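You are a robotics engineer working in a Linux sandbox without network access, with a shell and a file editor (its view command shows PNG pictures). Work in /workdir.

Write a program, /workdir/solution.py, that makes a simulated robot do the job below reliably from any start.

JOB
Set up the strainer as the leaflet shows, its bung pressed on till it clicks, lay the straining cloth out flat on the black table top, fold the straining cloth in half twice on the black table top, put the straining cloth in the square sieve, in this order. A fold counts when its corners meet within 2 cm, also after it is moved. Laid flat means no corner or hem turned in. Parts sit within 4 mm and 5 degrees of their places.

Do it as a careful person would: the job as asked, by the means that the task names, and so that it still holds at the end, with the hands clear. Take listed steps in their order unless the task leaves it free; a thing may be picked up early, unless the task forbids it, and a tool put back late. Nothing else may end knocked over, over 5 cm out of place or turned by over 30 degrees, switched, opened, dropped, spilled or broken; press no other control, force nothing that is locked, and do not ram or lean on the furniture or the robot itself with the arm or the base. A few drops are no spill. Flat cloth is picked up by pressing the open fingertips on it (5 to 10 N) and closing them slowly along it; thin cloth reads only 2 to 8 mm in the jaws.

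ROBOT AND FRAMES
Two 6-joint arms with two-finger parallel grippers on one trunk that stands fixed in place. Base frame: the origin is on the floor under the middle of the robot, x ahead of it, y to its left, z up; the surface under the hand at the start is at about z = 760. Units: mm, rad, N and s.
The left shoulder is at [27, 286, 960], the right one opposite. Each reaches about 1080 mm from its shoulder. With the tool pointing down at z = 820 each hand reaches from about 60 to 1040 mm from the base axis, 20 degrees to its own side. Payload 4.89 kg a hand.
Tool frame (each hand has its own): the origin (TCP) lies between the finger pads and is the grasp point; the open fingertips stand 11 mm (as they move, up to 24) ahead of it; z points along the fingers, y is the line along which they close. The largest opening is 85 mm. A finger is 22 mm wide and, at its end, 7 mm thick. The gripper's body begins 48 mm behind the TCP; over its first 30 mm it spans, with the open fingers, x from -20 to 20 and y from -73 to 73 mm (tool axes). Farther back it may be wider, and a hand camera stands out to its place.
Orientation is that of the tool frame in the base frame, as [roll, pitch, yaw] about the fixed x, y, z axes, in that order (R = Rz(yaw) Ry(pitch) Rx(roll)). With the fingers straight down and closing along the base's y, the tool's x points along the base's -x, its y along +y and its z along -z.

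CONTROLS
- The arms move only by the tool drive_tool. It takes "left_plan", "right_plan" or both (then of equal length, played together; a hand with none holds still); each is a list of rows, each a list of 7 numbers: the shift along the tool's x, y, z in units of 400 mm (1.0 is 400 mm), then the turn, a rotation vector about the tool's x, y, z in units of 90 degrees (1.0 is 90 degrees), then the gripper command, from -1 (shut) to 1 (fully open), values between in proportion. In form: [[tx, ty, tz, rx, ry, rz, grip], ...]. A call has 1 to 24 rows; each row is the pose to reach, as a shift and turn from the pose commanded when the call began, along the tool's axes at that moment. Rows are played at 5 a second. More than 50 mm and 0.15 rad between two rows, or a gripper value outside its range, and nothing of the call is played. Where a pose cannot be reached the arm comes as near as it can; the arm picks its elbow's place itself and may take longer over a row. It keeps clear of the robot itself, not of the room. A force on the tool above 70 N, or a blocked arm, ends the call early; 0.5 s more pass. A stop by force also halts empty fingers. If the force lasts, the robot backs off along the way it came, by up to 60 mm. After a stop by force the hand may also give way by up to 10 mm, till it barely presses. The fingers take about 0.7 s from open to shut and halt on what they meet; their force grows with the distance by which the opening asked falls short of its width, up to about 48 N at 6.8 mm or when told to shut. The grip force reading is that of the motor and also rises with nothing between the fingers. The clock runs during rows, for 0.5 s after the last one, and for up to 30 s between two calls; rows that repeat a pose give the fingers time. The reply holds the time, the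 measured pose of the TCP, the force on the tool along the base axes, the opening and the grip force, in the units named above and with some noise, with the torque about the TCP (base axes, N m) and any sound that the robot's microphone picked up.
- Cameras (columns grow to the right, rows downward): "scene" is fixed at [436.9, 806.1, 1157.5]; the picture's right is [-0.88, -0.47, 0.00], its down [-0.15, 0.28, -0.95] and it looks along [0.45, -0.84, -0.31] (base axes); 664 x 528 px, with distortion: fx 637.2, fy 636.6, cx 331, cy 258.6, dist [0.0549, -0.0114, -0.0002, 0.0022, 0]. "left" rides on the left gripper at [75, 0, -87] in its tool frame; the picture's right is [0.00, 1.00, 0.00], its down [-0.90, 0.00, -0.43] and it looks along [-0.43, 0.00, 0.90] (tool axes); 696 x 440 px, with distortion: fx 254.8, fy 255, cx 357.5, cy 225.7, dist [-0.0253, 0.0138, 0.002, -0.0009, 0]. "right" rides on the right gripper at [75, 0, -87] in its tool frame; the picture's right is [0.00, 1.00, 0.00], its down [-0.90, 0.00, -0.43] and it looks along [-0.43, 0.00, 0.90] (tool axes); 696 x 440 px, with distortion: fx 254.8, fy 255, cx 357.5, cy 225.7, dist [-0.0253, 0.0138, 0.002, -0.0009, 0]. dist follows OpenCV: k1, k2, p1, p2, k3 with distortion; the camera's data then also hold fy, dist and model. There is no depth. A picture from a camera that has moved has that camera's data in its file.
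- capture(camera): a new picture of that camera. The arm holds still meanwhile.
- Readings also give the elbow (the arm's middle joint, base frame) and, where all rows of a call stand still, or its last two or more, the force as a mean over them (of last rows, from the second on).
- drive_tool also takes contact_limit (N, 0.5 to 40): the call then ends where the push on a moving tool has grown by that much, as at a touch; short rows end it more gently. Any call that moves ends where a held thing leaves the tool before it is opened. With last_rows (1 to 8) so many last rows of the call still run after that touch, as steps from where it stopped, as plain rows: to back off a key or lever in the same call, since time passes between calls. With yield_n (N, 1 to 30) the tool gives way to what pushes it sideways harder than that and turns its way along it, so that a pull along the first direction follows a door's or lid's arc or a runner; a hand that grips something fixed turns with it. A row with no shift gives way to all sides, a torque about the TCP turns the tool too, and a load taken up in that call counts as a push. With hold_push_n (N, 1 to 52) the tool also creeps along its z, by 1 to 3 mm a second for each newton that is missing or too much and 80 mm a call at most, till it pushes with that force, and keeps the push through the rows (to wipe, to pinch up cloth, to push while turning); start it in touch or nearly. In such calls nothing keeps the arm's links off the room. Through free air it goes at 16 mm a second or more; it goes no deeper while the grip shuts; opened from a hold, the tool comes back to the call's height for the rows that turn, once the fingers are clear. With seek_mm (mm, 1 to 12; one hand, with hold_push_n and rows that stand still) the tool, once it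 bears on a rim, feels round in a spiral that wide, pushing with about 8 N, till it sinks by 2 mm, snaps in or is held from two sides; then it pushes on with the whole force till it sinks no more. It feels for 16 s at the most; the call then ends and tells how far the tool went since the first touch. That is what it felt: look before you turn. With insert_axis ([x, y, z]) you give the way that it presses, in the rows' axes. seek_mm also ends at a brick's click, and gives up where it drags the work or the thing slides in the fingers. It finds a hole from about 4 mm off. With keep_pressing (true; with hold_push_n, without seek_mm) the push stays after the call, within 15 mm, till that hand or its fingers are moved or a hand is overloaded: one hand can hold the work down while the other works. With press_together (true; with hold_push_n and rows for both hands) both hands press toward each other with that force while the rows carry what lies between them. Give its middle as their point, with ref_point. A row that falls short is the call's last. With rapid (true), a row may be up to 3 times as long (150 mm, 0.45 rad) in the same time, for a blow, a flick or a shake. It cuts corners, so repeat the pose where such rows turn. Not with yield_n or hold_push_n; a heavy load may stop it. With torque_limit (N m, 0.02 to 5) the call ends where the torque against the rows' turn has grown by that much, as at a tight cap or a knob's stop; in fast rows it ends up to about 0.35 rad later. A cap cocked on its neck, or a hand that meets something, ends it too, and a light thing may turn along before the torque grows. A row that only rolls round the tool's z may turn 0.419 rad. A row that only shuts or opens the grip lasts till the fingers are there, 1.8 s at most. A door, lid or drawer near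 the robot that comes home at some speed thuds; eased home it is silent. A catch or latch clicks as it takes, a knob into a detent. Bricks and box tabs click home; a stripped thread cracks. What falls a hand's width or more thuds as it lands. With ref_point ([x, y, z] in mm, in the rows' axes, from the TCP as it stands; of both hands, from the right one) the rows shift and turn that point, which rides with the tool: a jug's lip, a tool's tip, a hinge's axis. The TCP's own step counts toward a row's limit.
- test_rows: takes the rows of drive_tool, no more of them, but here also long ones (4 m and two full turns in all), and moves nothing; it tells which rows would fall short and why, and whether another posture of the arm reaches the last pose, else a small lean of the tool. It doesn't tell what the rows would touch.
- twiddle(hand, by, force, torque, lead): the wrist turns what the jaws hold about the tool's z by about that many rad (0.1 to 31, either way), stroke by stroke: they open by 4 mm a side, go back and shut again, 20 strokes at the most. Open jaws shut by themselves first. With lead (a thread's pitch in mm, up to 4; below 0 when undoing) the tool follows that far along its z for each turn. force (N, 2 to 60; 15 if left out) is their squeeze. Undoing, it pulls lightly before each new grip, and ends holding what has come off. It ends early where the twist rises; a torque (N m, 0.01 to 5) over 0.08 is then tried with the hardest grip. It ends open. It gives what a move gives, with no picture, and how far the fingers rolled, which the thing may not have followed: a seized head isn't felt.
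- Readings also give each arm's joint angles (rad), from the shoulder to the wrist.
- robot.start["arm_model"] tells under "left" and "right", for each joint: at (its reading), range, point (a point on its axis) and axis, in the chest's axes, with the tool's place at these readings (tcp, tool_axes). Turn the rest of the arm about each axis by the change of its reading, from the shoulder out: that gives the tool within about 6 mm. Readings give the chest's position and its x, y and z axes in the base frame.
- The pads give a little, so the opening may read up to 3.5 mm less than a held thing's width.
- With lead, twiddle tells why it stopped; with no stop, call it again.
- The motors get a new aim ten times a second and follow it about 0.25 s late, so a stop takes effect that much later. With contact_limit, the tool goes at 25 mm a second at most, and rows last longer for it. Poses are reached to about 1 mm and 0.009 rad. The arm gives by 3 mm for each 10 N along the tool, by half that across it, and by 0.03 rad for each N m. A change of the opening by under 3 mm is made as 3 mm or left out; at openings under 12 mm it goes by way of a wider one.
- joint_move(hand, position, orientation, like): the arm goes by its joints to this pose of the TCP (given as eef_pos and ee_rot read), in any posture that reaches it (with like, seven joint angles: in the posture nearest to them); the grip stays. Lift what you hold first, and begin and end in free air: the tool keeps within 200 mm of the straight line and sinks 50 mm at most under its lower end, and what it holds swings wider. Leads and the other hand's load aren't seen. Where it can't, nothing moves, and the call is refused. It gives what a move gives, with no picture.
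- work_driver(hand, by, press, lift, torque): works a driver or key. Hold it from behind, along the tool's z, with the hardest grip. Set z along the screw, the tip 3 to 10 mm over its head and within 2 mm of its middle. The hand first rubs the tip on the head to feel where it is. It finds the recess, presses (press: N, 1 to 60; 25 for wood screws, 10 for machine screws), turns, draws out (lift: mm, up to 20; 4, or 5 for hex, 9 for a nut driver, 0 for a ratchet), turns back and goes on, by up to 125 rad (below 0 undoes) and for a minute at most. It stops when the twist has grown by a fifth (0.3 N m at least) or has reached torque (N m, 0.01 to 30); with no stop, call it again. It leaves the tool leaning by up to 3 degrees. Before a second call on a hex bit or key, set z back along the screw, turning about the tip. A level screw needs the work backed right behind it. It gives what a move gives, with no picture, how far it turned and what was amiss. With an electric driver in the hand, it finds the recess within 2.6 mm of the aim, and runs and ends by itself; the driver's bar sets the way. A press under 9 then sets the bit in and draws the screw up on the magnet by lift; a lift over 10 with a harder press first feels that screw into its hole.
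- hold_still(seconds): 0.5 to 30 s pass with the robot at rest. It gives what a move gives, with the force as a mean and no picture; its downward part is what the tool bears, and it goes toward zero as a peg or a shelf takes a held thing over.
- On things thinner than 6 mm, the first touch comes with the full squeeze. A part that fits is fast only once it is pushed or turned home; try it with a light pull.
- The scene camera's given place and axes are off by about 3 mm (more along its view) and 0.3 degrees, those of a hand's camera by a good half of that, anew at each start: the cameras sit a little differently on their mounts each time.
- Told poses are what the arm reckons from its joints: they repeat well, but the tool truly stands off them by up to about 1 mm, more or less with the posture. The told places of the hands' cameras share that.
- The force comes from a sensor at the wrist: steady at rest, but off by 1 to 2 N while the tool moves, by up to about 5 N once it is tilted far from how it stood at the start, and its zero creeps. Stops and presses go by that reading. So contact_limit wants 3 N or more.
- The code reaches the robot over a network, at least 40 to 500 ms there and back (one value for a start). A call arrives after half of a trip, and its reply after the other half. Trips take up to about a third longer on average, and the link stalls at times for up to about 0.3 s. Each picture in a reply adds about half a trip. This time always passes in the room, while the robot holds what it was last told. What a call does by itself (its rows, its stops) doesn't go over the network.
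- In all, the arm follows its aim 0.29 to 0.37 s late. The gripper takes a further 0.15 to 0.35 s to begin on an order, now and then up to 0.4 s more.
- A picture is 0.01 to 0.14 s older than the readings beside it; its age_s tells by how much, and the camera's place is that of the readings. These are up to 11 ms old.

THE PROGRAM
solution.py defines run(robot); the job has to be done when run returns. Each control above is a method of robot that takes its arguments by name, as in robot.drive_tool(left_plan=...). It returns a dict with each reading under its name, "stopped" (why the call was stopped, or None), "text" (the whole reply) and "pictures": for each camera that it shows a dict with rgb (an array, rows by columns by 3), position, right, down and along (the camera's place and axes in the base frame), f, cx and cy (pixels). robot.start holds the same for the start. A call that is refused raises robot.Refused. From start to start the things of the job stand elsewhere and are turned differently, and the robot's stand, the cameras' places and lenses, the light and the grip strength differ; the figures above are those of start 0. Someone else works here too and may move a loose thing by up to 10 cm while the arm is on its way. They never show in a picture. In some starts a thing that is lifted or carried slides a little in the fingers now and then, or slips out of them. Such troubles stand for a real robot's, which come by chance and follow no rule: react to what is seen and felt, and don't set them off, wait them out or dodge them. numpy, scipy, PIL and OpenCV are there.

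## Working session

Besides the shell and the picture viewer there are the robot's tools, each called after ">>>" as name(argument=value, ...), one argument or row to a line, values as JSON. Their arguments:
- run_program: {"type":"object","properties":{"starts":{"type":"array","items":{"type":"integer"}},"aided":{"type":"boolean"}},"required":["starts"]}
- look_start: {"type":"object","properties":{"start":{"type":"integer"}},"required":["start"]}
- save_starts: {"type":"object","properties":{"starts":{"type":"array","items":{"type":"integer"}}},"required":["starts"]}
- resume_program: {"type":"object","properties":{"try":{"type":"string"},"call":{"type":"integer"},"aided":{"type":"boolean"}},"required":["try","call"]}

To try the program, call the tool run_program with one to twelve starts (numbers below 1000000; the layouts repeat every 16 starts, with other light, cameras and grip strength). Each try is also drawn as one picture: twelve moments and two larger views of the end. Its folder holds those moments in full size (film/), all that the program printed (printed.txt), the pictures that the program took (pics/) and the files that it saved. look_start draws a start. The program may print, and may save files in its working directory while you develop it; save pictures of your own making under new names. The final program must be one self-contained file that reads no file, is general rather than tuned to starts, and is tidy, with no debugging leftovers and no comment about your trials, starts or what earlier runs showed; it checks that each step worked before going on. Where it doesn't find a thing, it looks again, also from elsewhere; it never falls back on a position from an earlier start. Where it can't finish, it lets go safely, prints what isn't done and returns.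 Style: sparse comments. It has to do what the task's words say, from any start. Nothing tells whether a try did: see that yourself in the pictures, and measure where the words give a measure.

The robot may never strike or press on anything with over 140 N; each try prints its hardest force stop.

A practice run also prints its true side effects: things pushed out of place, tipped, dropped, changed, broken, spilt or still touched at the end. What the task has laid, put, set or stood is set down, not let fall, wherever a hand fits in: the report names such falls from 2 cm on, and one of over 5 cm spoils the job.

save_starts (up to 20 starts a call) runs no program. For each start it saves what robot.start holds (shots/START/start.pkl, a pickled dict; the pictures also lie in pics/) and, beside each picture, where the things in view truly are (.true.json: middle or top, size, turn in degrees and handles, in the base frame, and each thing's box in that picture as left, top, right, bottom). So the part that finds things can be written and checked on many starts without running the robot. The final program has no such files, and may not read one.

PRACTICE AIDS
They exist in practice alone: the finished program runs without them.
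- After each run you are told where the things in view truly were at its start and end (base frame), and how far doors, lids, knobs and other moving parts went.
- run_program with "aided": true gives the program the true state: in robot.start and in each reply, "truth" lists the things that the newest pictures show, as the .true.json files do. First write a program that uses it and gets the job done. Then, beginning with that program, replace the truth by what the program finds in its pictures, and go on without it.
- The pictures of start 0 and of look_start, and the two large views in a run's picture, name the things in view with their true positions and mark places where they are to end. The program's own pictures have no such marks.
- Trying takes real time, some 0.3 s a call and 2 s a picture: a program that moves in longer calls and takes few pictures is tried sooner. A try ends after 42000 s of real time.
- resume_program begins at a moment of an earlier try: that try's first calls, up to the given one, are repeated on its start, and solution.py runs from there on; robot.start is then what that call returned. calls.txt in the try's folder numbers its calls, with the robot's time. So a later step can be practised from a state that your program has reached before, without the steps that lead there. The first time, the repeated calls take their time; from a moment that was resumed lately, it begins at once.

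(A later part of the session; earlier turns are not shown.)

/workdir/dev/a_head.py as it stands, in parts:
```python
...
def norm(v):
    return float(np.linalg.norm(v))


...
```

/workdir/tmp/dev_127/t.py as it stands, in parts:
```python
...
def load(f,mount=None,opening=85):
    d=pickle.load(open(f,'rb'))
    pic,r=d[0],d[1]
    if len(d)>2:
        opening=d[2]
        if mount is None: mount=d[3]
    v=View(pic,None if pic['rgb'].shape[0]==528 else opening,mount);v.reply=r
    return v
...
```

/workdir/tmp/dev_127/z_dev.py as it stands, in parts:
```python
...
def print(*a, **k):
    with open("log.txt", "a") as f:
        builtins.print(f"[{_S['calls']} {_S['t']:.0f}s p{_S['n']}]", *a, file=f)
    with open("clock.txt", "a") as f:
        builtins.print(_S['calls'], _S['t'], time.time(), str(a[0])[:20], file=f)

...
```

>>> run_program(
  starts=[1008,1009,1010,1011,1012,1013,1014,1015,1016,1017,1018,1019],
)

```text
start 1008: the program ran to its end; ended at 706 s after 325 calls; force stops 0; side effects: none; picture: runs/129_start1008/film.png
truly, at the start (base frame, mm): straining pan middle [820.0, 320.0, 790.0], turned 2.0 degrees; support bar middle [642.0, -408.0, 781.0], turned -94.0 degrees; support bar middle [688.0, -412.0, 781.0], turned -94.0 degrees; support bar middle [734.0, -415.0, 781.0], turned -94.0 degrees; square sieve middle [981.0, -441.0, 786.0], turned -36.0 degrees; drain bung middle [611.0, 17.0, 772.0], turned -37.0 degrees; straining cloth middle [704.0, -49.0, 781.0], its own corners [[677.0, -96.0, 761.0], [776.0, -86.0, 761.0], [753.0, -32.0, 826.0], [560.0, -20.0, 761.0]], 21% lying open; black table top top [775.0, 0.0, 760.0], turned 0.0 degrees; square sieve top [981.0, -441.0, 772.0], turned -36.0 degrees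; sieve board middle [809.0, -421.0, 768.0], turned -94.0 degrees; aluminium guide bar middle [800.0, 530.0, 769.0], turned -2.0 degrees
truly, at the end (base frame, mm): straining pan middle [820.0, 320.0, 790.0], turned 2.0 degrees; support bar middle [822.0, 251.0, 803.0], turned -178.0 degrees; support bar middle [820.0, 321.0, 803.0], turned -178.0 degrees; support bar middle [818.0, 391.0, 803.0], turned -178.0 degrees; square sieve middle [819.0, 322.0, 827.0], turned 91.0 degrees; straining cloth middle [823.0, 326.0, 816.0], its own corners [[746.0, 248.0, 818.0], [751.0, 247.0, 815.0], [757.0, 249.0, 815.0], [756.0, 249.0, 814.0]], 26% lying open; black table top top [775.0, 0.0, 760.0], turned 0.0 degrees; square sieve top [819.0, 322.0, 813.0], turned 1.0 degrees; aluminium guide bar middle [800.0, 530.0, 769.0], turned -2.0 degrees; strainer leaflet middle [1070.0, 33.0, 893.0], turned -91.0 degrees
the cloth: the fingers didn't get hold of all layers
The job is done.

start 1009: the program ran to its end; ended at 736 s after 311 calls; force stops 0; side effects: none; picture: runs/129_start1009/film.png
truly, at the start (base frame, mm): straining pan middle [667.0, 469.0, 790.0], turned -141.0 degrees; support bar middle [472.0, -221.0, 781.0], turned -104.0 degrees; support bar middle [516.0, -232.0, 781.0], turned -104.0 degrees; support bar middle [561.0, -243.0, 781.0], turned -104.0 degrees; square sieve middle [766.0, -334.0, 786.0], turned -81.0 degrees; drain bung middle [481.0, 263.0, 772.0], turned 53.0 degrees; straining cloth middle [673.0, 99.0, 778.0], its own corners [[666.0, 79.0, 761.0], [748.0, 36.0, 774.0], [768.0, 136.0, 761.0], [573.0, 140.0, 761.0]], 28% lying open; black table top top [675.0, 150.0, 760.0], turned 0.0 degrees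; square sieve top [766.0, -334.0, 772.0], turned -81.0 degrees; sieve board middle [635.0, -261.0, 768.0], turned -104.0 degrees; aluminium guide bar middle [700.0, 680.0, 769.0], turned -2.0 degrees; strainer leaflet middle [974.0, 144.0, 893.0], turned -88.0 degrees
truly, at the end (base frame, mm): straining pan middle [667.0, 469.0, 790.0], turned -141.0 degrees; support bar middle [712.0, 414.0, 803.0], turned -141.0 degrees; support bar middle [668.0, 468.0, 803.0], turned -141.0 degrees; support bar middle [622.0, 522.0, 803.0], turned -141.0 degrees; square sieve middle [667.0, 468.0, 827.0], turned -51.0 degrees; straining cloth middle [674.0, 470.0, 816.0], its own corners [[566.0, 483.0, 814.0], [578.0, 496.0, 819.0], [568.0, 478.0, 818.0], [567.0, 477.0, 817.0]], 26% lying open; black table top top [675.0, 150.0, 760.0], turned 0.0 degrees; square sieve top [667.0, 468.0, 813.0], turned -141.0 degrees; aluminium guide bar middle [700.0, 680.0, 769.0], turned -2.0 degrees; sieve board middle [635.0, -261.0, 768.0], turned -104.0 degrees
The job is done.

start 1010: the program ran to its end; ended at 2623 s after 977 calls; force stops 0; side effects: none; picture: runs/129_start1010/film.png
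truly, at the start (base frame, mm): straining pan middle [644.0, 215.0, 790.0], turned -148.0 degrees; support bar middle [463.0, -385.0, 781.0], turned -103.0 degrees; support bar middle [507.0, -395.0, 781.0], turned -103.0 degrees; support bar middle [552.0, -406.0, 781.0], turned -103.0 degrees; square sieve middle [790.0, -474.0, 786.0], turned -160.0 degrees; drain bung middle [479.0, -12.0, 772.0], turned 13.0 degrees; straining cloth middle [682.0, -127.0, 779.0], its own corners [[639.0, -157.0, 761.0], [704.0, -183.0, 761.0], [796.0, -110.0, 761.0], [562.0, -32.0, 761.0]], 35% lying open; black table top top [675.0, -50.0, 760.0], turned 0.0 degrees; square sieve top [790.0, -474.0, 772.0], turned -160.0 degrees; sieve board middle [626.0, -423.0, 768.0], turned -103.0 degrees; aluminium guide bar middle [700.0, 480.0, 769.0], turned -2.0 degrees
truly, at the end (base frame, mm): straining pan middle [587.0, 249.0, 790.0], turned -173.0 degrees; support bar middle [597.0, 179.0, 803.0], turned -173.0 degrees; support bar middle [588.0, 248.0, 803.0], turned -173.0 degrees; support bar middle [578.0, 318.0, 803.0], turned -173.0 degrees; square sieve middle [411.0, 253.0, 816.0], turned -164.0 degrees; drain bung middle [587.0, 249.0, 778.0], turned 49.0 degrees; straining cloth middle [681.0, -98.0, 769.0], its own corners [[498.0, -84.0, 764.0], [719.0, -288.0, 764.0], [657.0, -29.0, 767.0], [742.0, 47.0, 761.0]], 54% lying open; black table top top [675.0, -50.0, 760.0], turned 0.0 degrees; square sieve top [415.0, 254.0, 803.0], turned -164.0 degrees; strainer leaflet middle [949.0, 23.0, 893.0], turned -88.0 degrees; sieve board middle [626.0, -423.0, 768.0], turned -103.0 degrees
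the cloth: the sieve isn't where it was
the cloth: the cloth isn't in the fingers
the cloth: the left hand can't get there
the cloth: the fingers didn't get hold of the cloth
the cloth: stopped in row 6 (left hand): the held thing left the tool; the commanded pose is now the measured one
the cloth: the left hand can't get there
the cloth: the fingers didn't get hold of the cloth
the cloth: the left hand can't get there
Stopped: no success with the cloth. Not done: spread the cloth, fold it twice and put it in the sieve.

start 1011: the program ran to its end; ended at 764 s after 347 calls; force stops 0; side effects: none; picture: runs/129_start1011/film.png
truly, at the start (base frame, mm): straining pan middle [806.0, 313.0, 790.0], turned 170.0 degrees; support bar middle [518.0, -417.0, 781.0], turned -77.0 degrees; support bar middle [563.0, -406.0, 781.0], turned -77.0 degrees; support bar middle [608.0, -396.0, 781.0], turned -77.0 degrees; square sieve middle [835.0, -387.0, 786.0], turned -166.0 degrees; drain bung middle [940.0, 148.0, 772.0], turned 103.0 degrees; straining cloth middle [765.0, -6.0, 777.0], its own corners [[744.0, -32.0, 761.0], [857.0, -81.0, 776.0], [890.0, 14.0, 762.0], [640.0, 73.0, 761.0]], 33% lying open; black table top top [775.0, 50.0, 760.0], turned 0.0 degrees; square sieve top [835.0, -387.0, 772.0], turned -166.0 degrees; sieve board middle [682.0, -378.0, 768.0], turned -77.0 degrees
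truly, at the end (base frame, mm): straining pan middle [806.0, 313.0, 790.0], turned 170.0 degrees; support bar middle [794.0, 243.0, 803.0], turned 170.0 degrees; support bar middle [807.0, 313.0, 803.0], turned 171.0 degrees; support bar middle [817.0, 381.0, 803.0], turned 170.0 degrees; square sieve middle [807.0, 311.0, 827.0], turned 170.0 degrees; straining cloth middle [815.0, 313.0, 816.0], its own corners [[734.0, 249.0, 815.0], [724.0, 272.0, 815.0], [731.0, 249.0, 821.0], [731.0, 247.0, 816.0]], 27% lying open; black table top top [775.0, 50.0, 760.0], turned 0.0 degrees; square sieve top [807.0, 311.0, 813.0], turned 170.0 degrees; sieve board middle [682.0, -378.0, 768.0], turned -77.0 degrees; aluminium guide bar middle [800.0, 580.0, 769.0], turned -2.0 degrees; strainer leaflet middle [1074.0, 44.0, 893.0], turned -91.0 degrees
the bars: stopped in row 7 (left hand): the held thing left the tool; the commanded pose is now the measured one
the bars: stopped in row 7 (right hand): the held thing left the tool; the commanded pose is now the measured one
the bars: stopped in row 5 (left hand): the held thing left the tool; the commanded pose is now the measured one
The job is done.

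start 1012: the program ran to its end; ended at 698 s after 399 calls; force stops 0; side effects: none; picture: runs/129_start1012/film.png
truly, at the start (base frame, mm): straining pan middle [678.0, 451.0, 790.0], turned -97.0 degrees; support bar middle [609.0, -246.0, 781.0], turned -97.0 degrees; support bar middle [654.0, -251.0, 781.0], turned -97.0 degrees; support bar middle [700.0, -257.0, 781.0], turned -97.0 degrees; square sieve middle [865.0, -310.0, 786.0], turned 130.0 degrees; drain bung middle [600.0, -11.0, 772.0], turned 85.0 degrees; straining cloth middle [728.0, 100.0, 778.0], its own corners [[706.0, 78.0, 761.0], [768.0, 29.0, 761.0], [807.0, 184.0, 761.0], [571.0, 154.0, 762.0]], 36% lying open; black table top top [725.0, 150.0, 760.0], turned 0.0 degrees; square sieve top [865.0, -310.0, 772.0], turned 130.0 degrees; sieve board middle [775.0, -266.0, 768.0], turned -97.0 degrees
truly, at the end (base frame, mm): straining pan middle [678.0, 451.0, 790.0], turned -97.0 degrees; support bar middle [748.0, 443.0, 803.0], turned -97.0 degrees; support bar middle [678.0, 451.0, 803.0], turned -97.0 degrees; support bar middle [586.0, -138.0, 765.0], turned -98.0 degrees; square sieve middle [865.0, -310.0, 786.0], turned 130.0 degrees; drain bung middle [678.0, 451.0, 778.0], turned 71.0 degrees; straining cloth middle [728.0, 100.0, 778.0], its own corners [[706.0, 78.0, 761.0], [768.0, 29.0, 761.0], [807.0, 184.0, 761.0], [571.0, 154.0, 762.0]], 36% lying open; black table top top [725.0, 150.0, 760.0], turned 0.0 degrees; sieve board middle [775.0, -266.0, 768.0], turned -97.0 degrees
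the bars: stopped in row 9 (right hand): the held thing left the tool; the commanded pose is now the measured one
the bars: the fingers met something on the way down
the bars: the fingers met something on the way down
the bars: the fingers met something on the way down
the bars: the fingers met something on the way down
the bars: the fingers met something on the way down
the bars: the fingers met something on the way down
the bars: the fingers met something on the way down
the bars: the fingers met something on the way down
the bars: the fingers met something on the way down
the bars: the fingers met something on the way down
the bars: the fingers met something on the way down
the bars: the fingers met something on the way down
the bars: the fingers met something on the way down
the bars: the fingers met something on the way down
the bars: the fingers met something on the way down
the bars: the fingers met something on the way down
the bars: the fingers met something on the way down
the bars: the fingers met something on the way down
the bars: the fingers met something on the way down
the bars: the fingers met something on the way down
the bars: the fingers met something on the way down
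Stopped: no success with the bars. Not done: seat the bars; seat the sieve; spread the cloth, fold it twice and put it in the sieve.

start 1013: the program ran to its end; ended at 758 s after 333 calls; force stops 0; side effects: none; picture: runs/129_start1013/film.png
truly, at the start (base frame, mm): straining pan middle [739.0, 355.0, 790.0], turned -43.0 degrees; support bar middle [519.0, -435.0, 781.0], turned -74.0 degrees; support bar middle [563.0, -423.0, 781.0], turned -74.0 degrees; support bar middle [608.0, -410.0, 781.0], turned -74.0 degrees; square sieve middle [842.0, -354.0, 786.0], turned -122.0 degrees; drain bung middle [936.0, 157.0, 772.0], turned -37.0 degrees; straining cloth middle [765.0, -47.0, 778.0], its own corners [[754.0, -77.0, 761.0], [856.0, -104.0, 765.0], [773.0, 38.0, 761.0], [611.0, -46.0, 761.0]], 34% lying open; black table top top [775.0, 50.0, 760.0], turned 0.0 degrees; square sieve top [842.0, -354.0, 772.0], turned -122.0 degrees; sieve board middle [681.0, -390.0, 768.0], turned -74.0 degrees
truly, at the end (base frame, mm): straining pan middle [739.0, 355.0, 790.0], turned -43.0 degrees; support bar middle [692.0, 304.0, 803.0], turned -43.0 degrees; support bar middle [739.0, 356.0, 803.0], turned -43.0 degrees; support bar middle [786.0, 407.0, 803.0], turned -43.0 degrees; square sieve middle [740.0, 355.0, 827.0], turned -43.0 degrees; straining cloth middle [748.0, 356.0, 816.0], its own corners [[646.0, 344.0, 815.0], [644.0, 341.0, 814.0], [644.0, 347.0, 813.0], [645.0, 348.0, 816.0]], 26% lying open; black table top top [775.0, 50.0, 760.0], turned 0.0 degrees; square sieve top [740.0, 355.0, 813.0], turned -43.0 degrees; aluminium guide bar middle [800.0, 580.0, 769.0], turned -2.0 degrees; sieve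 board middle [681.0, -390.0, 768.0], turned -74.0 degrees
the bars: it has been moved
the cloth: the fingers didn't get hold of the cloth
The job is done.

start 1014: the program ran to its end; ended at 754 s after 348 calls; force stops 0; side effects: none; picture: runs/129_start1014/film.png
truly, at the start (base frame, mm): straining pan middle [732.0, 388.0, 790.0], turned 85.0 degrees; support bar middle [487.0, -219.0, 781.0], turned -92.0 degrees; support bar middle [533.0, -220.0, 781.0], turned -92.0 degrees; support bar middle [579.0, -222.0, 781.0], turned -92.0 degrees; square sieve middle [795.0, -268.0, 786.0], turned 28.0 degrees; drain bung middle [538.0, 76.0, 772.0], turned 91.0 degrees; straining cloth middle [727.0, 66.0, 778.0], its own corners [[698.0, 46.0, 761.0], [735.0, -33.0, 761.0], [803.0, 112.0, 761.0], [623.0, 154.0, 761.0]], 32% lying open; black table top top [675.0, 150.0, 760.0], turned 0.0 degrees; square sieve top [795.0, -268.0, 772.0], turned 28.0 degrees; sieve board middle [655.0, -224.0, 768.0], turned -92.0 degrees
truly, at the end (base frame, mm): straining pan middle [732.0, 388.0, 790.0], turned 85.0 degrees; support bar middle [802.0, 382.0, 803.0], turned -95.0 degrees; support bar middle [732.0, 388.0, 803.0], turned -95.0 degrees; support bar middle [663.0, 393.0, 803.0], turned -95.0 degrees; square sieve middle [734.0, 388.0, 827.0], turned -95.0 degrees; straining cloth middle [731.0, 382.0, 816.0], its own corners [[664.0, 461.0, 815.0], [678.0, 468.0, 815.0], [660.0, 461.0, 819.0], [659.0, 460.0, 819.0]], 26% lying open; black table top top [675.0, 150.0, 760.0], turned 0.0 degrees; square sieve top [734.0, 388.0, 813.0], turned 85.0 degrees; aluminium guide bar middle [700.0, 680.0, 769.0], turned -2.0 degrees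; strainer leaflet middle [979.0, 130.0, 893.0], turned -90.0 degrees; sieve board middle [655.0, -224.0, 768.0], turned -92.0 degrees
the bung: stopped in row 5 (left hand): the held thing left the tool; the commanded pose is now the measured one
the sieve: stopped in row 24 (right hand): the held thing left the tool; the commanded pose is now the measured one
the sieve: stopped in row 9 (right hand): the held thing left the tool; the commanded pose is now the measured one
The job is done.

start 1015: the program ran to its end; ended at 822 s after 356 calls; force stops 0; side effects: none; picture: runs/129_start1015/film.png
truly, at the start (base frame, mm): straining pan middle [602.0, 342.0, 790.0], turned -81.0 degrees; support bar middle [398.0, -309.0, 781.0], turned -84.0 degrees; support bar middle [443.0, -303.0, 781.0], turned -84.0 degrees; support bar middle [489.0, -298.0, 781.0], turned -84.0 degrees; square sieve middle [668.0, -323.0, 786.0], turned -39.0 degrees; drain bung middle [465.0, 168.0, 772.0], turned 95.0 degrees; straining cloth middle [624.0, -8.0, 778.0], its own corners [[616.0, -38.0, 761.0], [695.0, -56.0, 770.0], [708.0, 47.0, 761.0], [486.0, 25.0, 761.0]], 33% lying open; black table top top [625.0, 50.0, 760.0], turned 0.0 degrees; square sieve top [668.0, -323.0, 772.0], turned -39.0 degrees; sieve board middle [565.0, -290.0, 768.0], turned -84.0 degrees; strainer leaflet middle [923.0, 137.0, 893.0], turned -93.0 degrees; aluminium guide bar middle [650.0, 580.0, 769.0], turned -2.0 degrees
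truly, at the end (base frame, mm): straining pan middle [602.0, 342.0, 790.0], turned -81.0 degrees; support bar middle [533.0, 330.0, 803.0], turned -81.0 degrees; support bar middle [601.0, 342.0, 803.0], turned -81.0 degrees; support bar middle [670.0, 353.0, 803.0], turned -81.0 degrees; square sieve middle [602.0, 342.0, 827.0], turned -81.0 degrees; straining cloth middle [612.0, 339.0, 816.0], its own corners [[526.0, 404.0, 814.0], [524.0, 398.0, 814.0], [527.0, 399.0, 814.0], [527.0, 391.0, 813.0]], 26% lying open; black table top top [625.0, 50.0, 760.0], turned 0.0 degrees; square sieve top [602.0, 342.0, 813.0], turned -81.0 degrees; sieve board middle [565.0, -290.0, 768.0], turned -84.0 degrees; aluminium guide bar middle [650.0, 580.0, 769.0], turned -2.0 degrees; strainer leaflet middle [923.0, 137.0, 893.0], turned -93.0 degrees
the bung: the fingers didn't get hold of it
the bung: stopped in row 1 (left hand): the held thing left the tool; the commanded pose is now the measured one
the bars: stopped in row 2 (right hand): the held thing left the tool; the commanded pose is now the measured one
The job is done.

start 1016: the program ran to its end; ended at 872 s after 359 calls; force stops 0; side effects: none; picture: runs/129_start1016/film.png
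truly, at the start (base frame, mm): straining pan middle [561.0, 418.0, 790.0], turned 4.0 degrees; support bar middle [382.0, -289.0, 781.0], turned -72.0 degrees; support bar middle [426.0, -275.0, 781.0], turned -72.0 degrees; support bar middle [470.0, -261.0, 781.0], turned -72.0 degrees; square sieve middle [809.0, -303.0, 784.0], turned 104.0 degrees; drain bung middle [433.0, 184.0, 772.0], turned 74.0 degrees; straining cloth middle [642.0, 58.0, 776.0], its own corners [[602.0, 45.0, 761.0], [681.0, -63.0, 770.0], [753.0, 56.0, 761.0], [528.0, 172.0, 761.0]], 37% lying open; black table top top [625.0, 100.0, 760.0], turned 0.0 degrees; square sieve top [808.0, -303.0, 770.0], turned 104.0 degrees; sieve board middle [542.0, -237.0, 768.0], turned -72.0 degrees; aluminium guide bar middle [650.0, 630.0, 769.0], turned -2.0 degrees; strainer leaflet middle [927.0, 86.0, 893.0], turned -89.0 degrees
truly, at the end (base frame, mm): straining pan middle [559.0, 419.0, 790.0], turned 4.0 degrees; support bar middle [565.0, 349.0, 803.0], turned 4.0 degrees; support bar middle [559.0, 419.0, 803.0], turned 4.0 degrees; support bar middle [554.0, 488.0, 803.0], turned -176.0 degrees; square sieve middle [559.0, 419.0, 827.0], turned 94.0 degrees; straining cloth middle [566.0, 422.0, 816.0], its own corners [[488.0, 493.0, 818.0], [486.0, 492.0, 813.0], [483.0, 490.0, 814.0], [486.0, 488.0, 815.0]], 26% lying open; black table top top [625.0, 100.0, 760.0], turned 0.0 degrees; square sieve top [559.0, 419.0, 813.0], turned 4.0 degrees; sieve board middle [542.0, -237.0, 768.0], turned -72.0 degrees; aluminium guide bar middle [650.0, 630.0, 769.0], turned -2.0 degrees
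the bars: stopped in row 2 (left hand): the held thing left the tool; the commanded pose is now the measured one
the cloth: stopped in row 1 (left hand): the held thing left the tool; the commanded pose is now the measured one
The job is done.

start 1017: the program ran to its end; ended at 1474 s after 594 calls; force stops 0; side effects: none; picture: runs/129_start1017/film.png
truly, at the start (base frame, mm): straining pan middle [709.0, 381.0, 790.0], turned 85.0 degrees; support bar middle [436.0, -344.0, 781.0], turned -92.0 degrees; support bar middle [481.0, -345.0, 781.0], turned -92.0 degrees; support bar middle [527.0, -347.0, 781.0], turned -92.0 degrees; square sieve middle [721.0, -437.0, 786.0], turned -57.0 degrees; drain bung middle [530.0, 333.0, 772.0], turned -34.0 degrees; straining cloth middle [670.0, -17.0, 781.0], its own corners [[660.0, -47.0, 767.0], [764.0, -8.0, 774.0], [735.0, 29.0, 761.0], [525.0, -21.0, 761.0]], 28% lying open; black table top top [625.0, 50.0, 760.0], turned 0.0 degrees; square sieve top [721.0, -437.0, 772.0], turned -57.0 degrees; aluminium guide bar middle [650.0, 580.0, 769.0], turned -2.0 degrees; sieve board middle [603.0, -349.0, 768.0], turned -92.0 degrees; strainer leaflet middle [916.0, -45.0, 893.0], turned -89.0 degrees
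truly, at the end (base frame, mm): straining pan middle [708.0, 378.0, 790.0], turned 87.0 degrees; support bar middle [778.0, 374.0, 803.0], turned -93.0 degrees; support bar middle [708.0, 379.0, 803.0], turned -93.0 degrees; support bar middle [638.0, 383.0, 803.0], turned -93.0 degrees; square sieve middle [709.0, 381.0, 827.0], turned -94.0 degrees; straining cloth middle [718.0, 381.0, 816.0], its own corners [[648.0, 459.0, 823.0], [649.0, 464.0, 814.0], [661.0, 469.0, 814.0], [662.0, 457.0, 823.0]], 27% lying open; black table top top [625.0, 50.0, 760.0], turned 0.0 degrees; square sieve top [709.0, 381.0, 813.0], turned 86.0 degrees; sieve board middle [603.0, -349.0, 768.0], turned -92.0 degrees; aluminium guide bar middle [650.0, 580.0, 769.0], turned -2.0 degrees
the bars: stopped in row 2 (left hand): the held thing left the tool; the commanded pose is now the measured one
the bars: stopped in row 2 (left hand): the held thing left the tool; the commanded pose is now the measured one
the sieve: stopped in row 5 (left hand): the held thing left the tool; the commanded pose is now the measured one
the cloth: stopped in row 9 (right hand): the held thing left the tool; the commanded pose is now the measured one
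the cloth: the fingers didn't get hold of the cloth
The job is done.

start 1018: the program ran to its end; ended at 2693 s after 1119 calls; force stops 0; side effects: none; picture: runs/129_start1018/film.png
truly, at the start (base frame, mm): straining pan middle [518.0, 347.0, 790.0], turned 6.0 degrees; support bar middle [401.0, -375.0, 781.0], turned -80.0 degrees; support bar middle [446.0, -367.0, 781.0], turned -80.0 degrees; support bar middle [491.0, -358.0, 781.0], turned -80.0 degrees; square sieve middle [719.0, -381.0, 786.0], turned -30.0 degrees; drain bung middle [409.0, 85.0, 772.0], turned 19.0 degrees; straining cloth middle [664.0, 48.0, 779.0], its own corners [[634.0, 30.0, 761.0], [719.0, 2.0, 761.0], [773.0, 80.0, 761.0], [589.0, 144.0, 761.0]], 27% lying open; black table top top [625.0, 100.0, 760.0], turned 0.0 degrees; square sieve top [719.0, -381.0, 772.0], turned -30.0 degrees; sieve board middle [566.0, -345.0, 768.0], turned -80.0 degrees; strainer leaflet middle [868.0, 82.0, 893.0], turned -94.0 degrees
truly, at the end (base frame, mm): straining pan middle [518.0, 347.0, 790.0], turned 6.0 degrees; support bar middle [524.0, 278.0, 803.0], turned -174.0 degrees; support bar middle [517.0, 346.0, 803.0], turned -174.0 degrees; support bar middle [511.0, 417.0, 803.0], turned -175.0 degrees; square sieve middle [520.0, 345.0, 827.0], turned 6.0 degrees; straining cloth middle [521.0, 350.0, 817.0], its own corners [[457.0, 266.0, 818.0], [453.0, 266.0, 818.0], [453.0, 265.0, 814.0], [444.0, 289.0, 821.0]], 27% lying open; black table top top [625.0, 100.0, 760.0], turned 0.0 degrees; square sieve top [520.0, 345.0, 813.0], turned 6.0 degrees; aluminium guide bar middle [650.0, 630.0, 769.0], turned -2.0 degrees; sieve board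 middle [566.0, -344.0, 768.0], turned -80.0 degrees
the cloth: the fingers didn't get hold of the cloth
the cloth: the left hand can't get there
while setting the cloth down: the left hand can't get there
while lifting clear: the left hand can't get there
the cloth: the left hand can't get there
while setting the cloth down: the left hand can't get there
while lifting clear: the left hand can't get there
the cloth: the left hand can't get there
while setting the cloth down: the left hand can't get there
while lifting clear: the left hand can't get there
the cloth: the left hand can't get there
while setting the cloth down: the left hand can't get there
while lifting clear: the left hand can't get there
the cloth: the left hand can't get there
while setting the cloth down: the left hand can't get there
while lifting clear: the left hand can't get there
the cloth: the left hand can't get there
while setting the cloth down: the left hand can't get there
while lifting clear: the left hand can't get there
the cloth: the left hand can't get there
while setting the cloth down: the left hand can't get there
while lifting clear: the left hand can't get there
the cloth: the left hand can't get there
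while setting the cloth down: the left hand can't get there
while lifting clear: the left hand can't get there
the cloth: the left hand can't get there
while setting the cloth down: the left hand can't get there
while lifting clear: the left hand can't get there
the cloth: the left hand can't get there
while setting the cloth down: the left hand can't get there
while lifting clear: the left hand can't get there
Stopped: no success with the cloth. Not done: spread the cloth, fold it twice and put it in the sieve.

start 1019: the program ran to its end; ended at 1429 s after 617 calls; force stops 0; side effects: none; picture: runs/129_start1019/film.png
truly, at the start (base frame, mm): straining pan middle [615.0, 437.0, 790.0], turned -71.0 degrees; support bar middle [498.0, -294.0, 781.0], turned -80.0 degrees; support bar middle [544.0, -286.0, 781.0], turned -80.0 degrees; support bar middle [589.0, -279.0, 781.0], turned -80.0 degrees; square sieve middle [813.0, -315.0, 786.0], turned -119.0 degrees; drain bung middle [418.0, 229.0, 772.0], turned -152.0 degrees; straining cloth middle [683.0, 138.0, 777.0], its own corners [[667.0, 110.0, 761.0], [775.0, 92.0, 787.0], [819.0, 157.0, 761.0], [609.0, 251.0, 761.0]], 36% lying open; black table top top [625.0, 150.0, 760.0], turned 0.0 degrees; square sieve top [813.0, -315.0, 772.0], turned -119.0 degrees; aluminium guide bar middle [650.0, 680.0, 769.0], turned -2.0 degrees; sieve board middle [664.0, -266.0, 768.0], turned -80.0 degrees; strainer leaflet middle [913.0, 155.0, 893.0], turned -94.0 degrees
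truly, at the end (base frame, mm): straining pan middle [615.0, 437.0, 790.0], turned -71.0 degrees; support bar middle [550.0, 413.0, 803.0], turned -71.0 degrees; support bar middle [614.0, 437.0, 803.0], turned -71.0 degrees; support bar middle [682.0, 460.0, 803.0], turned -71.0 degrees; square sieve middle [615.0, 437.0, 827.0], turned -71.0 degrees; straining cloth middle [627.0, 430.0, 817.0], its own corners [[533.0, 474.0, 814.0], [537.0, 476.0, 814.0], [529.0, 467.0, 819.0], [531.0, 468.0, 830.0]], 25% lying open; black table top top [625.0, 150.0, 760.0], turned 0.0 degrees; square sieve top [615.0, 437.0, 813.0], turned -71.0 degrees; aluminium guide bar middle [650.0, 680.0, 769.0], turned -2.0 degrees; sieve board middle [664.0, -266.0, 768.0], turned -80.0 degrees
the cloth: the fingers didn't get hold of the cloth
the cloth: the left hand can't get there
while setting the cloth down: the left hand can't get there
while lifting clear: the left hand can't get there
the cloth: the left hand can't get there
while setting the cloth down: the left hand can't get there
while lifting clear: the left hand can't get there
the cloth: the fingers didn't get hold of the cloth
the cloth: the left hand can't get there
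while setting the cloth down: the left hand can't get there
while lifting clear: the left hand can't get there
The job is done.
```

```bash
cd /workdir; ls runs/129_start1009; ls runs/129_start1009/pics | tail -4; python3 - <<'E'
import glob, cv2, numpy as np, json
T={1008:[[746,248,818],[751,247,815],[757,249,815],[756,249,814]],1009:[[566,483,814],[578,496,819],[568,478,818],[567,477,817]],1011:[[734,249,815],[724,272,815],[731,249,821],[731,247,816]],1013:[[646,344,815],[644,341,814],[644,347,813],[645,348,816]],1014:[[664,461,815],[678,468,815],[660,461,819],[659,460,819]],1015:[[526,404,814],[524,398,814],[527,399,814],[527,391,813]],1016:[[488,493,818],[486,492,813],[483,490,814],[486,488,815]],1017:[[648,459,823],[649,464,814],[661,469,814],[662,457,823]],1019:[[533,474,814],[537,476,814],[529,467,819],[531,468,830]]}
ims=[]
for s,K in T.items():
    f=sorted(glob.glob(f'runs/129_start{s}/pics/*left.png'),key=lambda x:int(x.split('/')[-1].split('_')[0]))[-1]
    j=json.load(open(f[:-4]+'.json')); im=cv2.imread(f)
    if s==1008: print(j)
    A=np.array([j['right'],j['down'],j['along']]); P=np.array(j['position'])
    def pr(q):
        c=A@(np.array(q)-P); return np.array([j['cx']+j['f']*c[0]/c[2], j['cy']+j['f']*c[1]/c[2]])
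    c=pr(np.mean(K,0)); size=110; px=440
    o=cv2.resize(cv2.getRectSubPix(im,(size,size),(float(c[0]),float(c[1]))),(px,px),interpolation=cv2.INTER_CUBIC)
    for i,q in enumerate(K):
        p=(pr(q)-c)*px/size+px/2; cv2.circle(o,(int(p[0]),int(p[1])),2,(0,0,255),-1); cv2.putText(o,f"{i}:{q[2]-813}",(int(p[0])+3,int(p[1])-3),0,.35,(255,0,0),1)
    K=np.array(K); cv2.putText(o,f"{s} gap {max(np.linalg.norm(a-b) for a in K for b in K):.0f}",(3,14),0,.5,(0,255,255),1); ims.append(o)
cv2.imwrite('tmp/a.png',np.vstack([np.hstack(ims[i:i+3]) for i in (0,3,6)]))
E
```

```text
calls.txt
film
film.png
pics
printed.txt
solution.py
337_left.json
337_left.png
359_left.json
359_left.png
{'position': [746.4, 327.4, 1133.6], 'right': [0.1318, 0.9913, -0.0024], 'down': [0.8938, -0.1178, 0.4327], 'along': [0.4286, -0.0591, -0.9015], 'f': 254.8, 'cx': 357.5, 'cy': 225.7, 'fy': 255.0, 'dist': [-0.0253, 0.0138, 0.002, -0.0009, 0], 'model': 'radial', 'age_s': 0.084}
```

View /workdir/tmp/a.png

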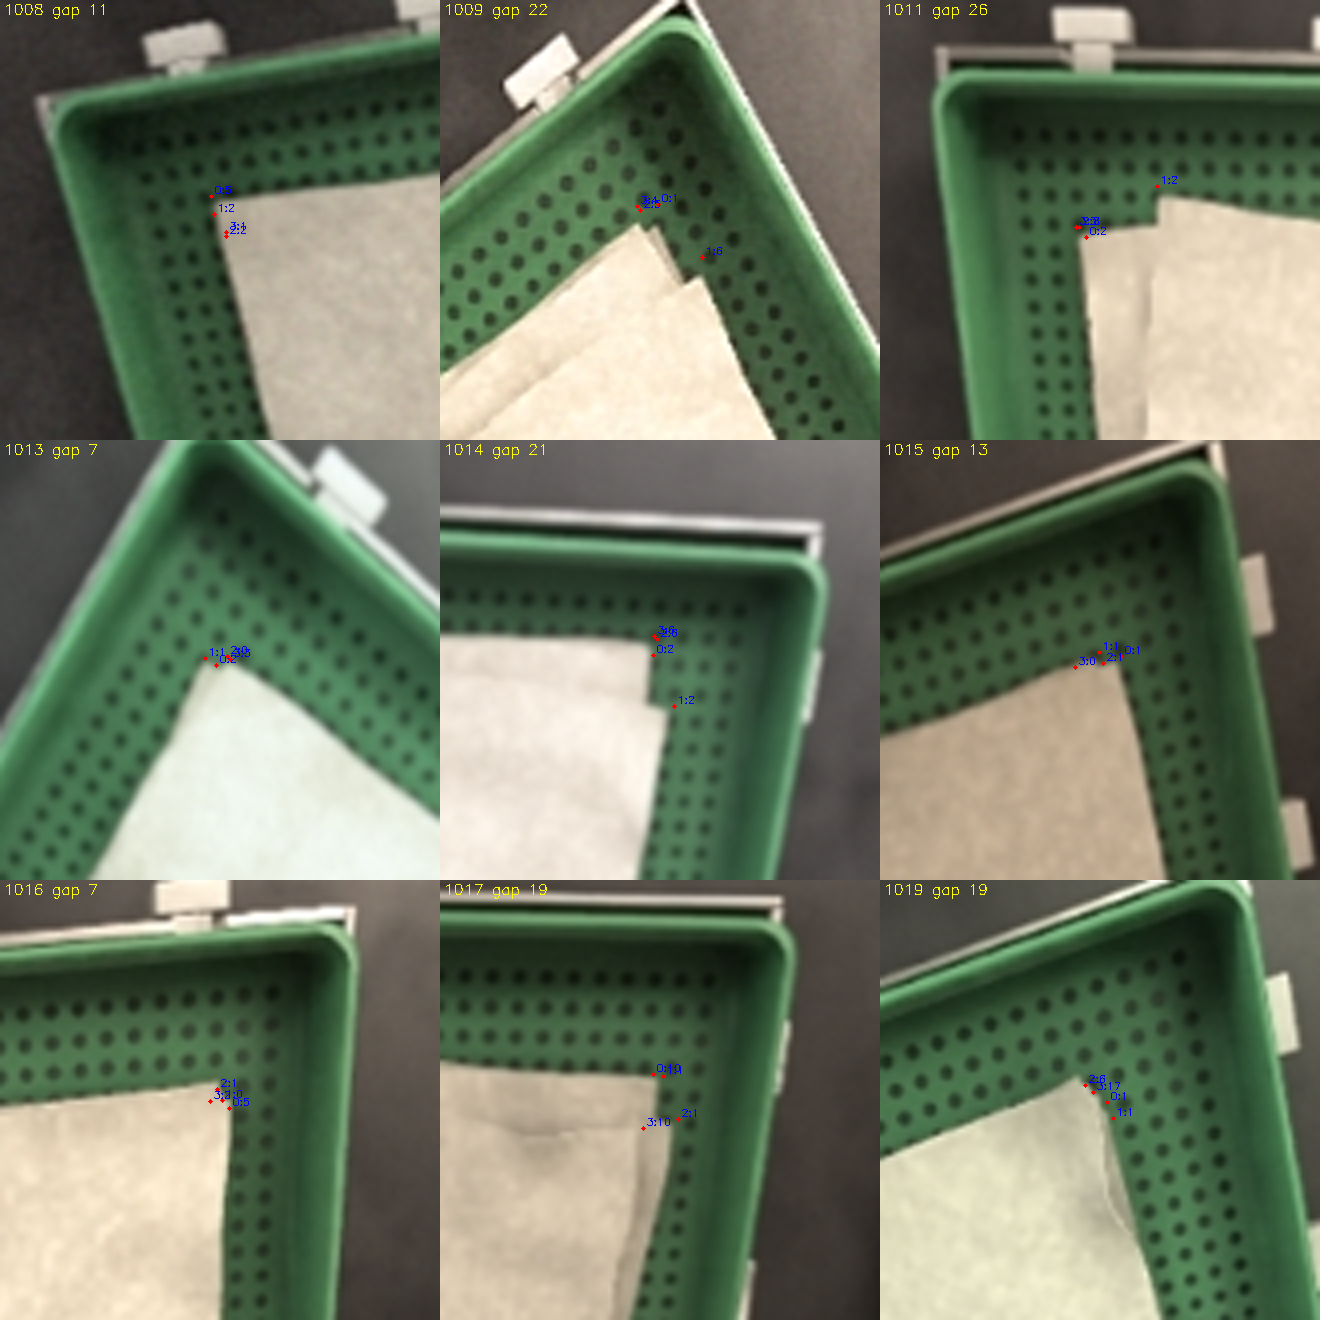

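View /workdir/runs/129_start1010/film.png

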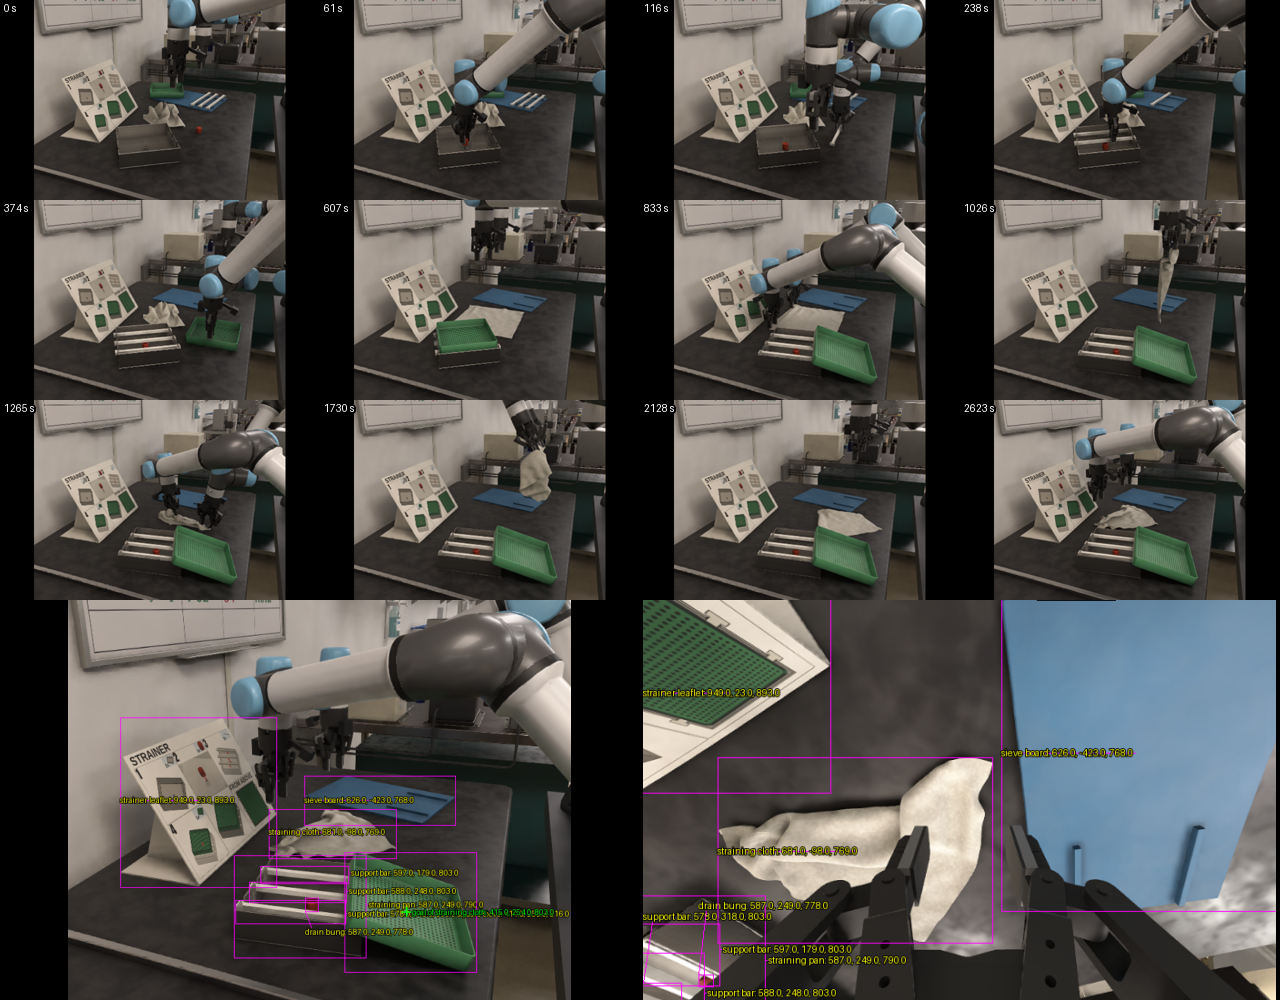

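```bash
cd /workdir; cat > dev/seq.py <<'E'
import glob, cv2, numpy as np, json, sys
def files(run): return sorted(glob.glob(f'/workdir/runs/{run}/pics/*.png'),key=lambda x:int(x.split('/')[-1].split('_')[0]))
def caps(run): return [(int(l.split()[0]),float(l.split()[1])) for l in open(f'/workdir/runs/{run}/calls.txt') if 'capture' in l]
def sheet(run,t0,t1,out='/workdir/tmp/a.png',w=348,cols=4,most=24):
    F=files(run); C=caps(run); F=F[len(F)-len(C):]
    ims=[]
    for f,(n,t) in zip(F,C):
        if t0<=t<=t1:
            im=cv2.resize(cv2.imread(f),(w,w*440//696),interpolation=cv2.INTER_AREA); j=json.load(open(f[:-4]+'.json'))
            cv2.putText(im,f"c{n} {t:.0f}s {f.split('/')[-1][:-4]} {[round(x) for x in j['position']]}",(3,12),0,.4,(0,255,255),1); ims.append(im)
    ims=ims[:most]; ims+=[ims[0]*0]*(-len(ims)%cols)
    cv2.imwrite(out,np.vstack([np.hstack(ims[i:i+cols]) for i in range(0,len(ims),cols)]))
if __name__=='__main__': sheet(sys.argv[1],float(sys.argv[2]),float(sys.argv[3]),*sys.argv[4:5])
E
python3 dev/seq.py 129_start1010 600 835; python3 dev/seq.py 129_start1012 660 700 /workdir/tmp/b.png; awk '$2>600 && $2<800{printf "%s:%s%s ", $1,$2,substr($4,1,1)}' runs/129_start1010/calls.txt
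```

```text
246:601.1d 247:607.0d 248:608.8d 249:609.3c 250:609.9c 251:611.2t 252:614.1d 253:615.5d 254:617.7d 255:619.9d 256:622.1d 257:622.5t 258:626.6d 259:628.1d 260:630.1d 261:632.2d 262:634.5d 263:637.3d 264:637.7c 265:638.2c 266:639.6t 267:643.5d 268:645.0d 269:647.1d 270:657.8d 271:659.0d 272:669.0d 273:670.8d 274:672.5d 275:674.5h 276:676.6d 277:678.5d 278:680.7d 279:683.8d 280:687.2d 281:687.6c 282:690.2d 283:693.3d 284:696.9d 285:699.8d 286:700.1c 287:701.8h 288:703.2h 289:704.5d 290:705.8d 291:709.0d 292:709.4c 293:710.0c 294:711.5t 295:717.1d 296:718.6d 297:720.7d 298:736.6d 299:738.5d 300:746.1d 301:747.8d 302:750.1d 303:751.9h 304:757.8d 305:763.1d 306:765.4d 307:767.0d 308:773.1d 309:775.1d 310:779.3d 311:779.6c 312:780.1c 313:781.3t 314:785.3d 315:786.8d 316:789.0d 317:794.2d 318:795.5d 
```

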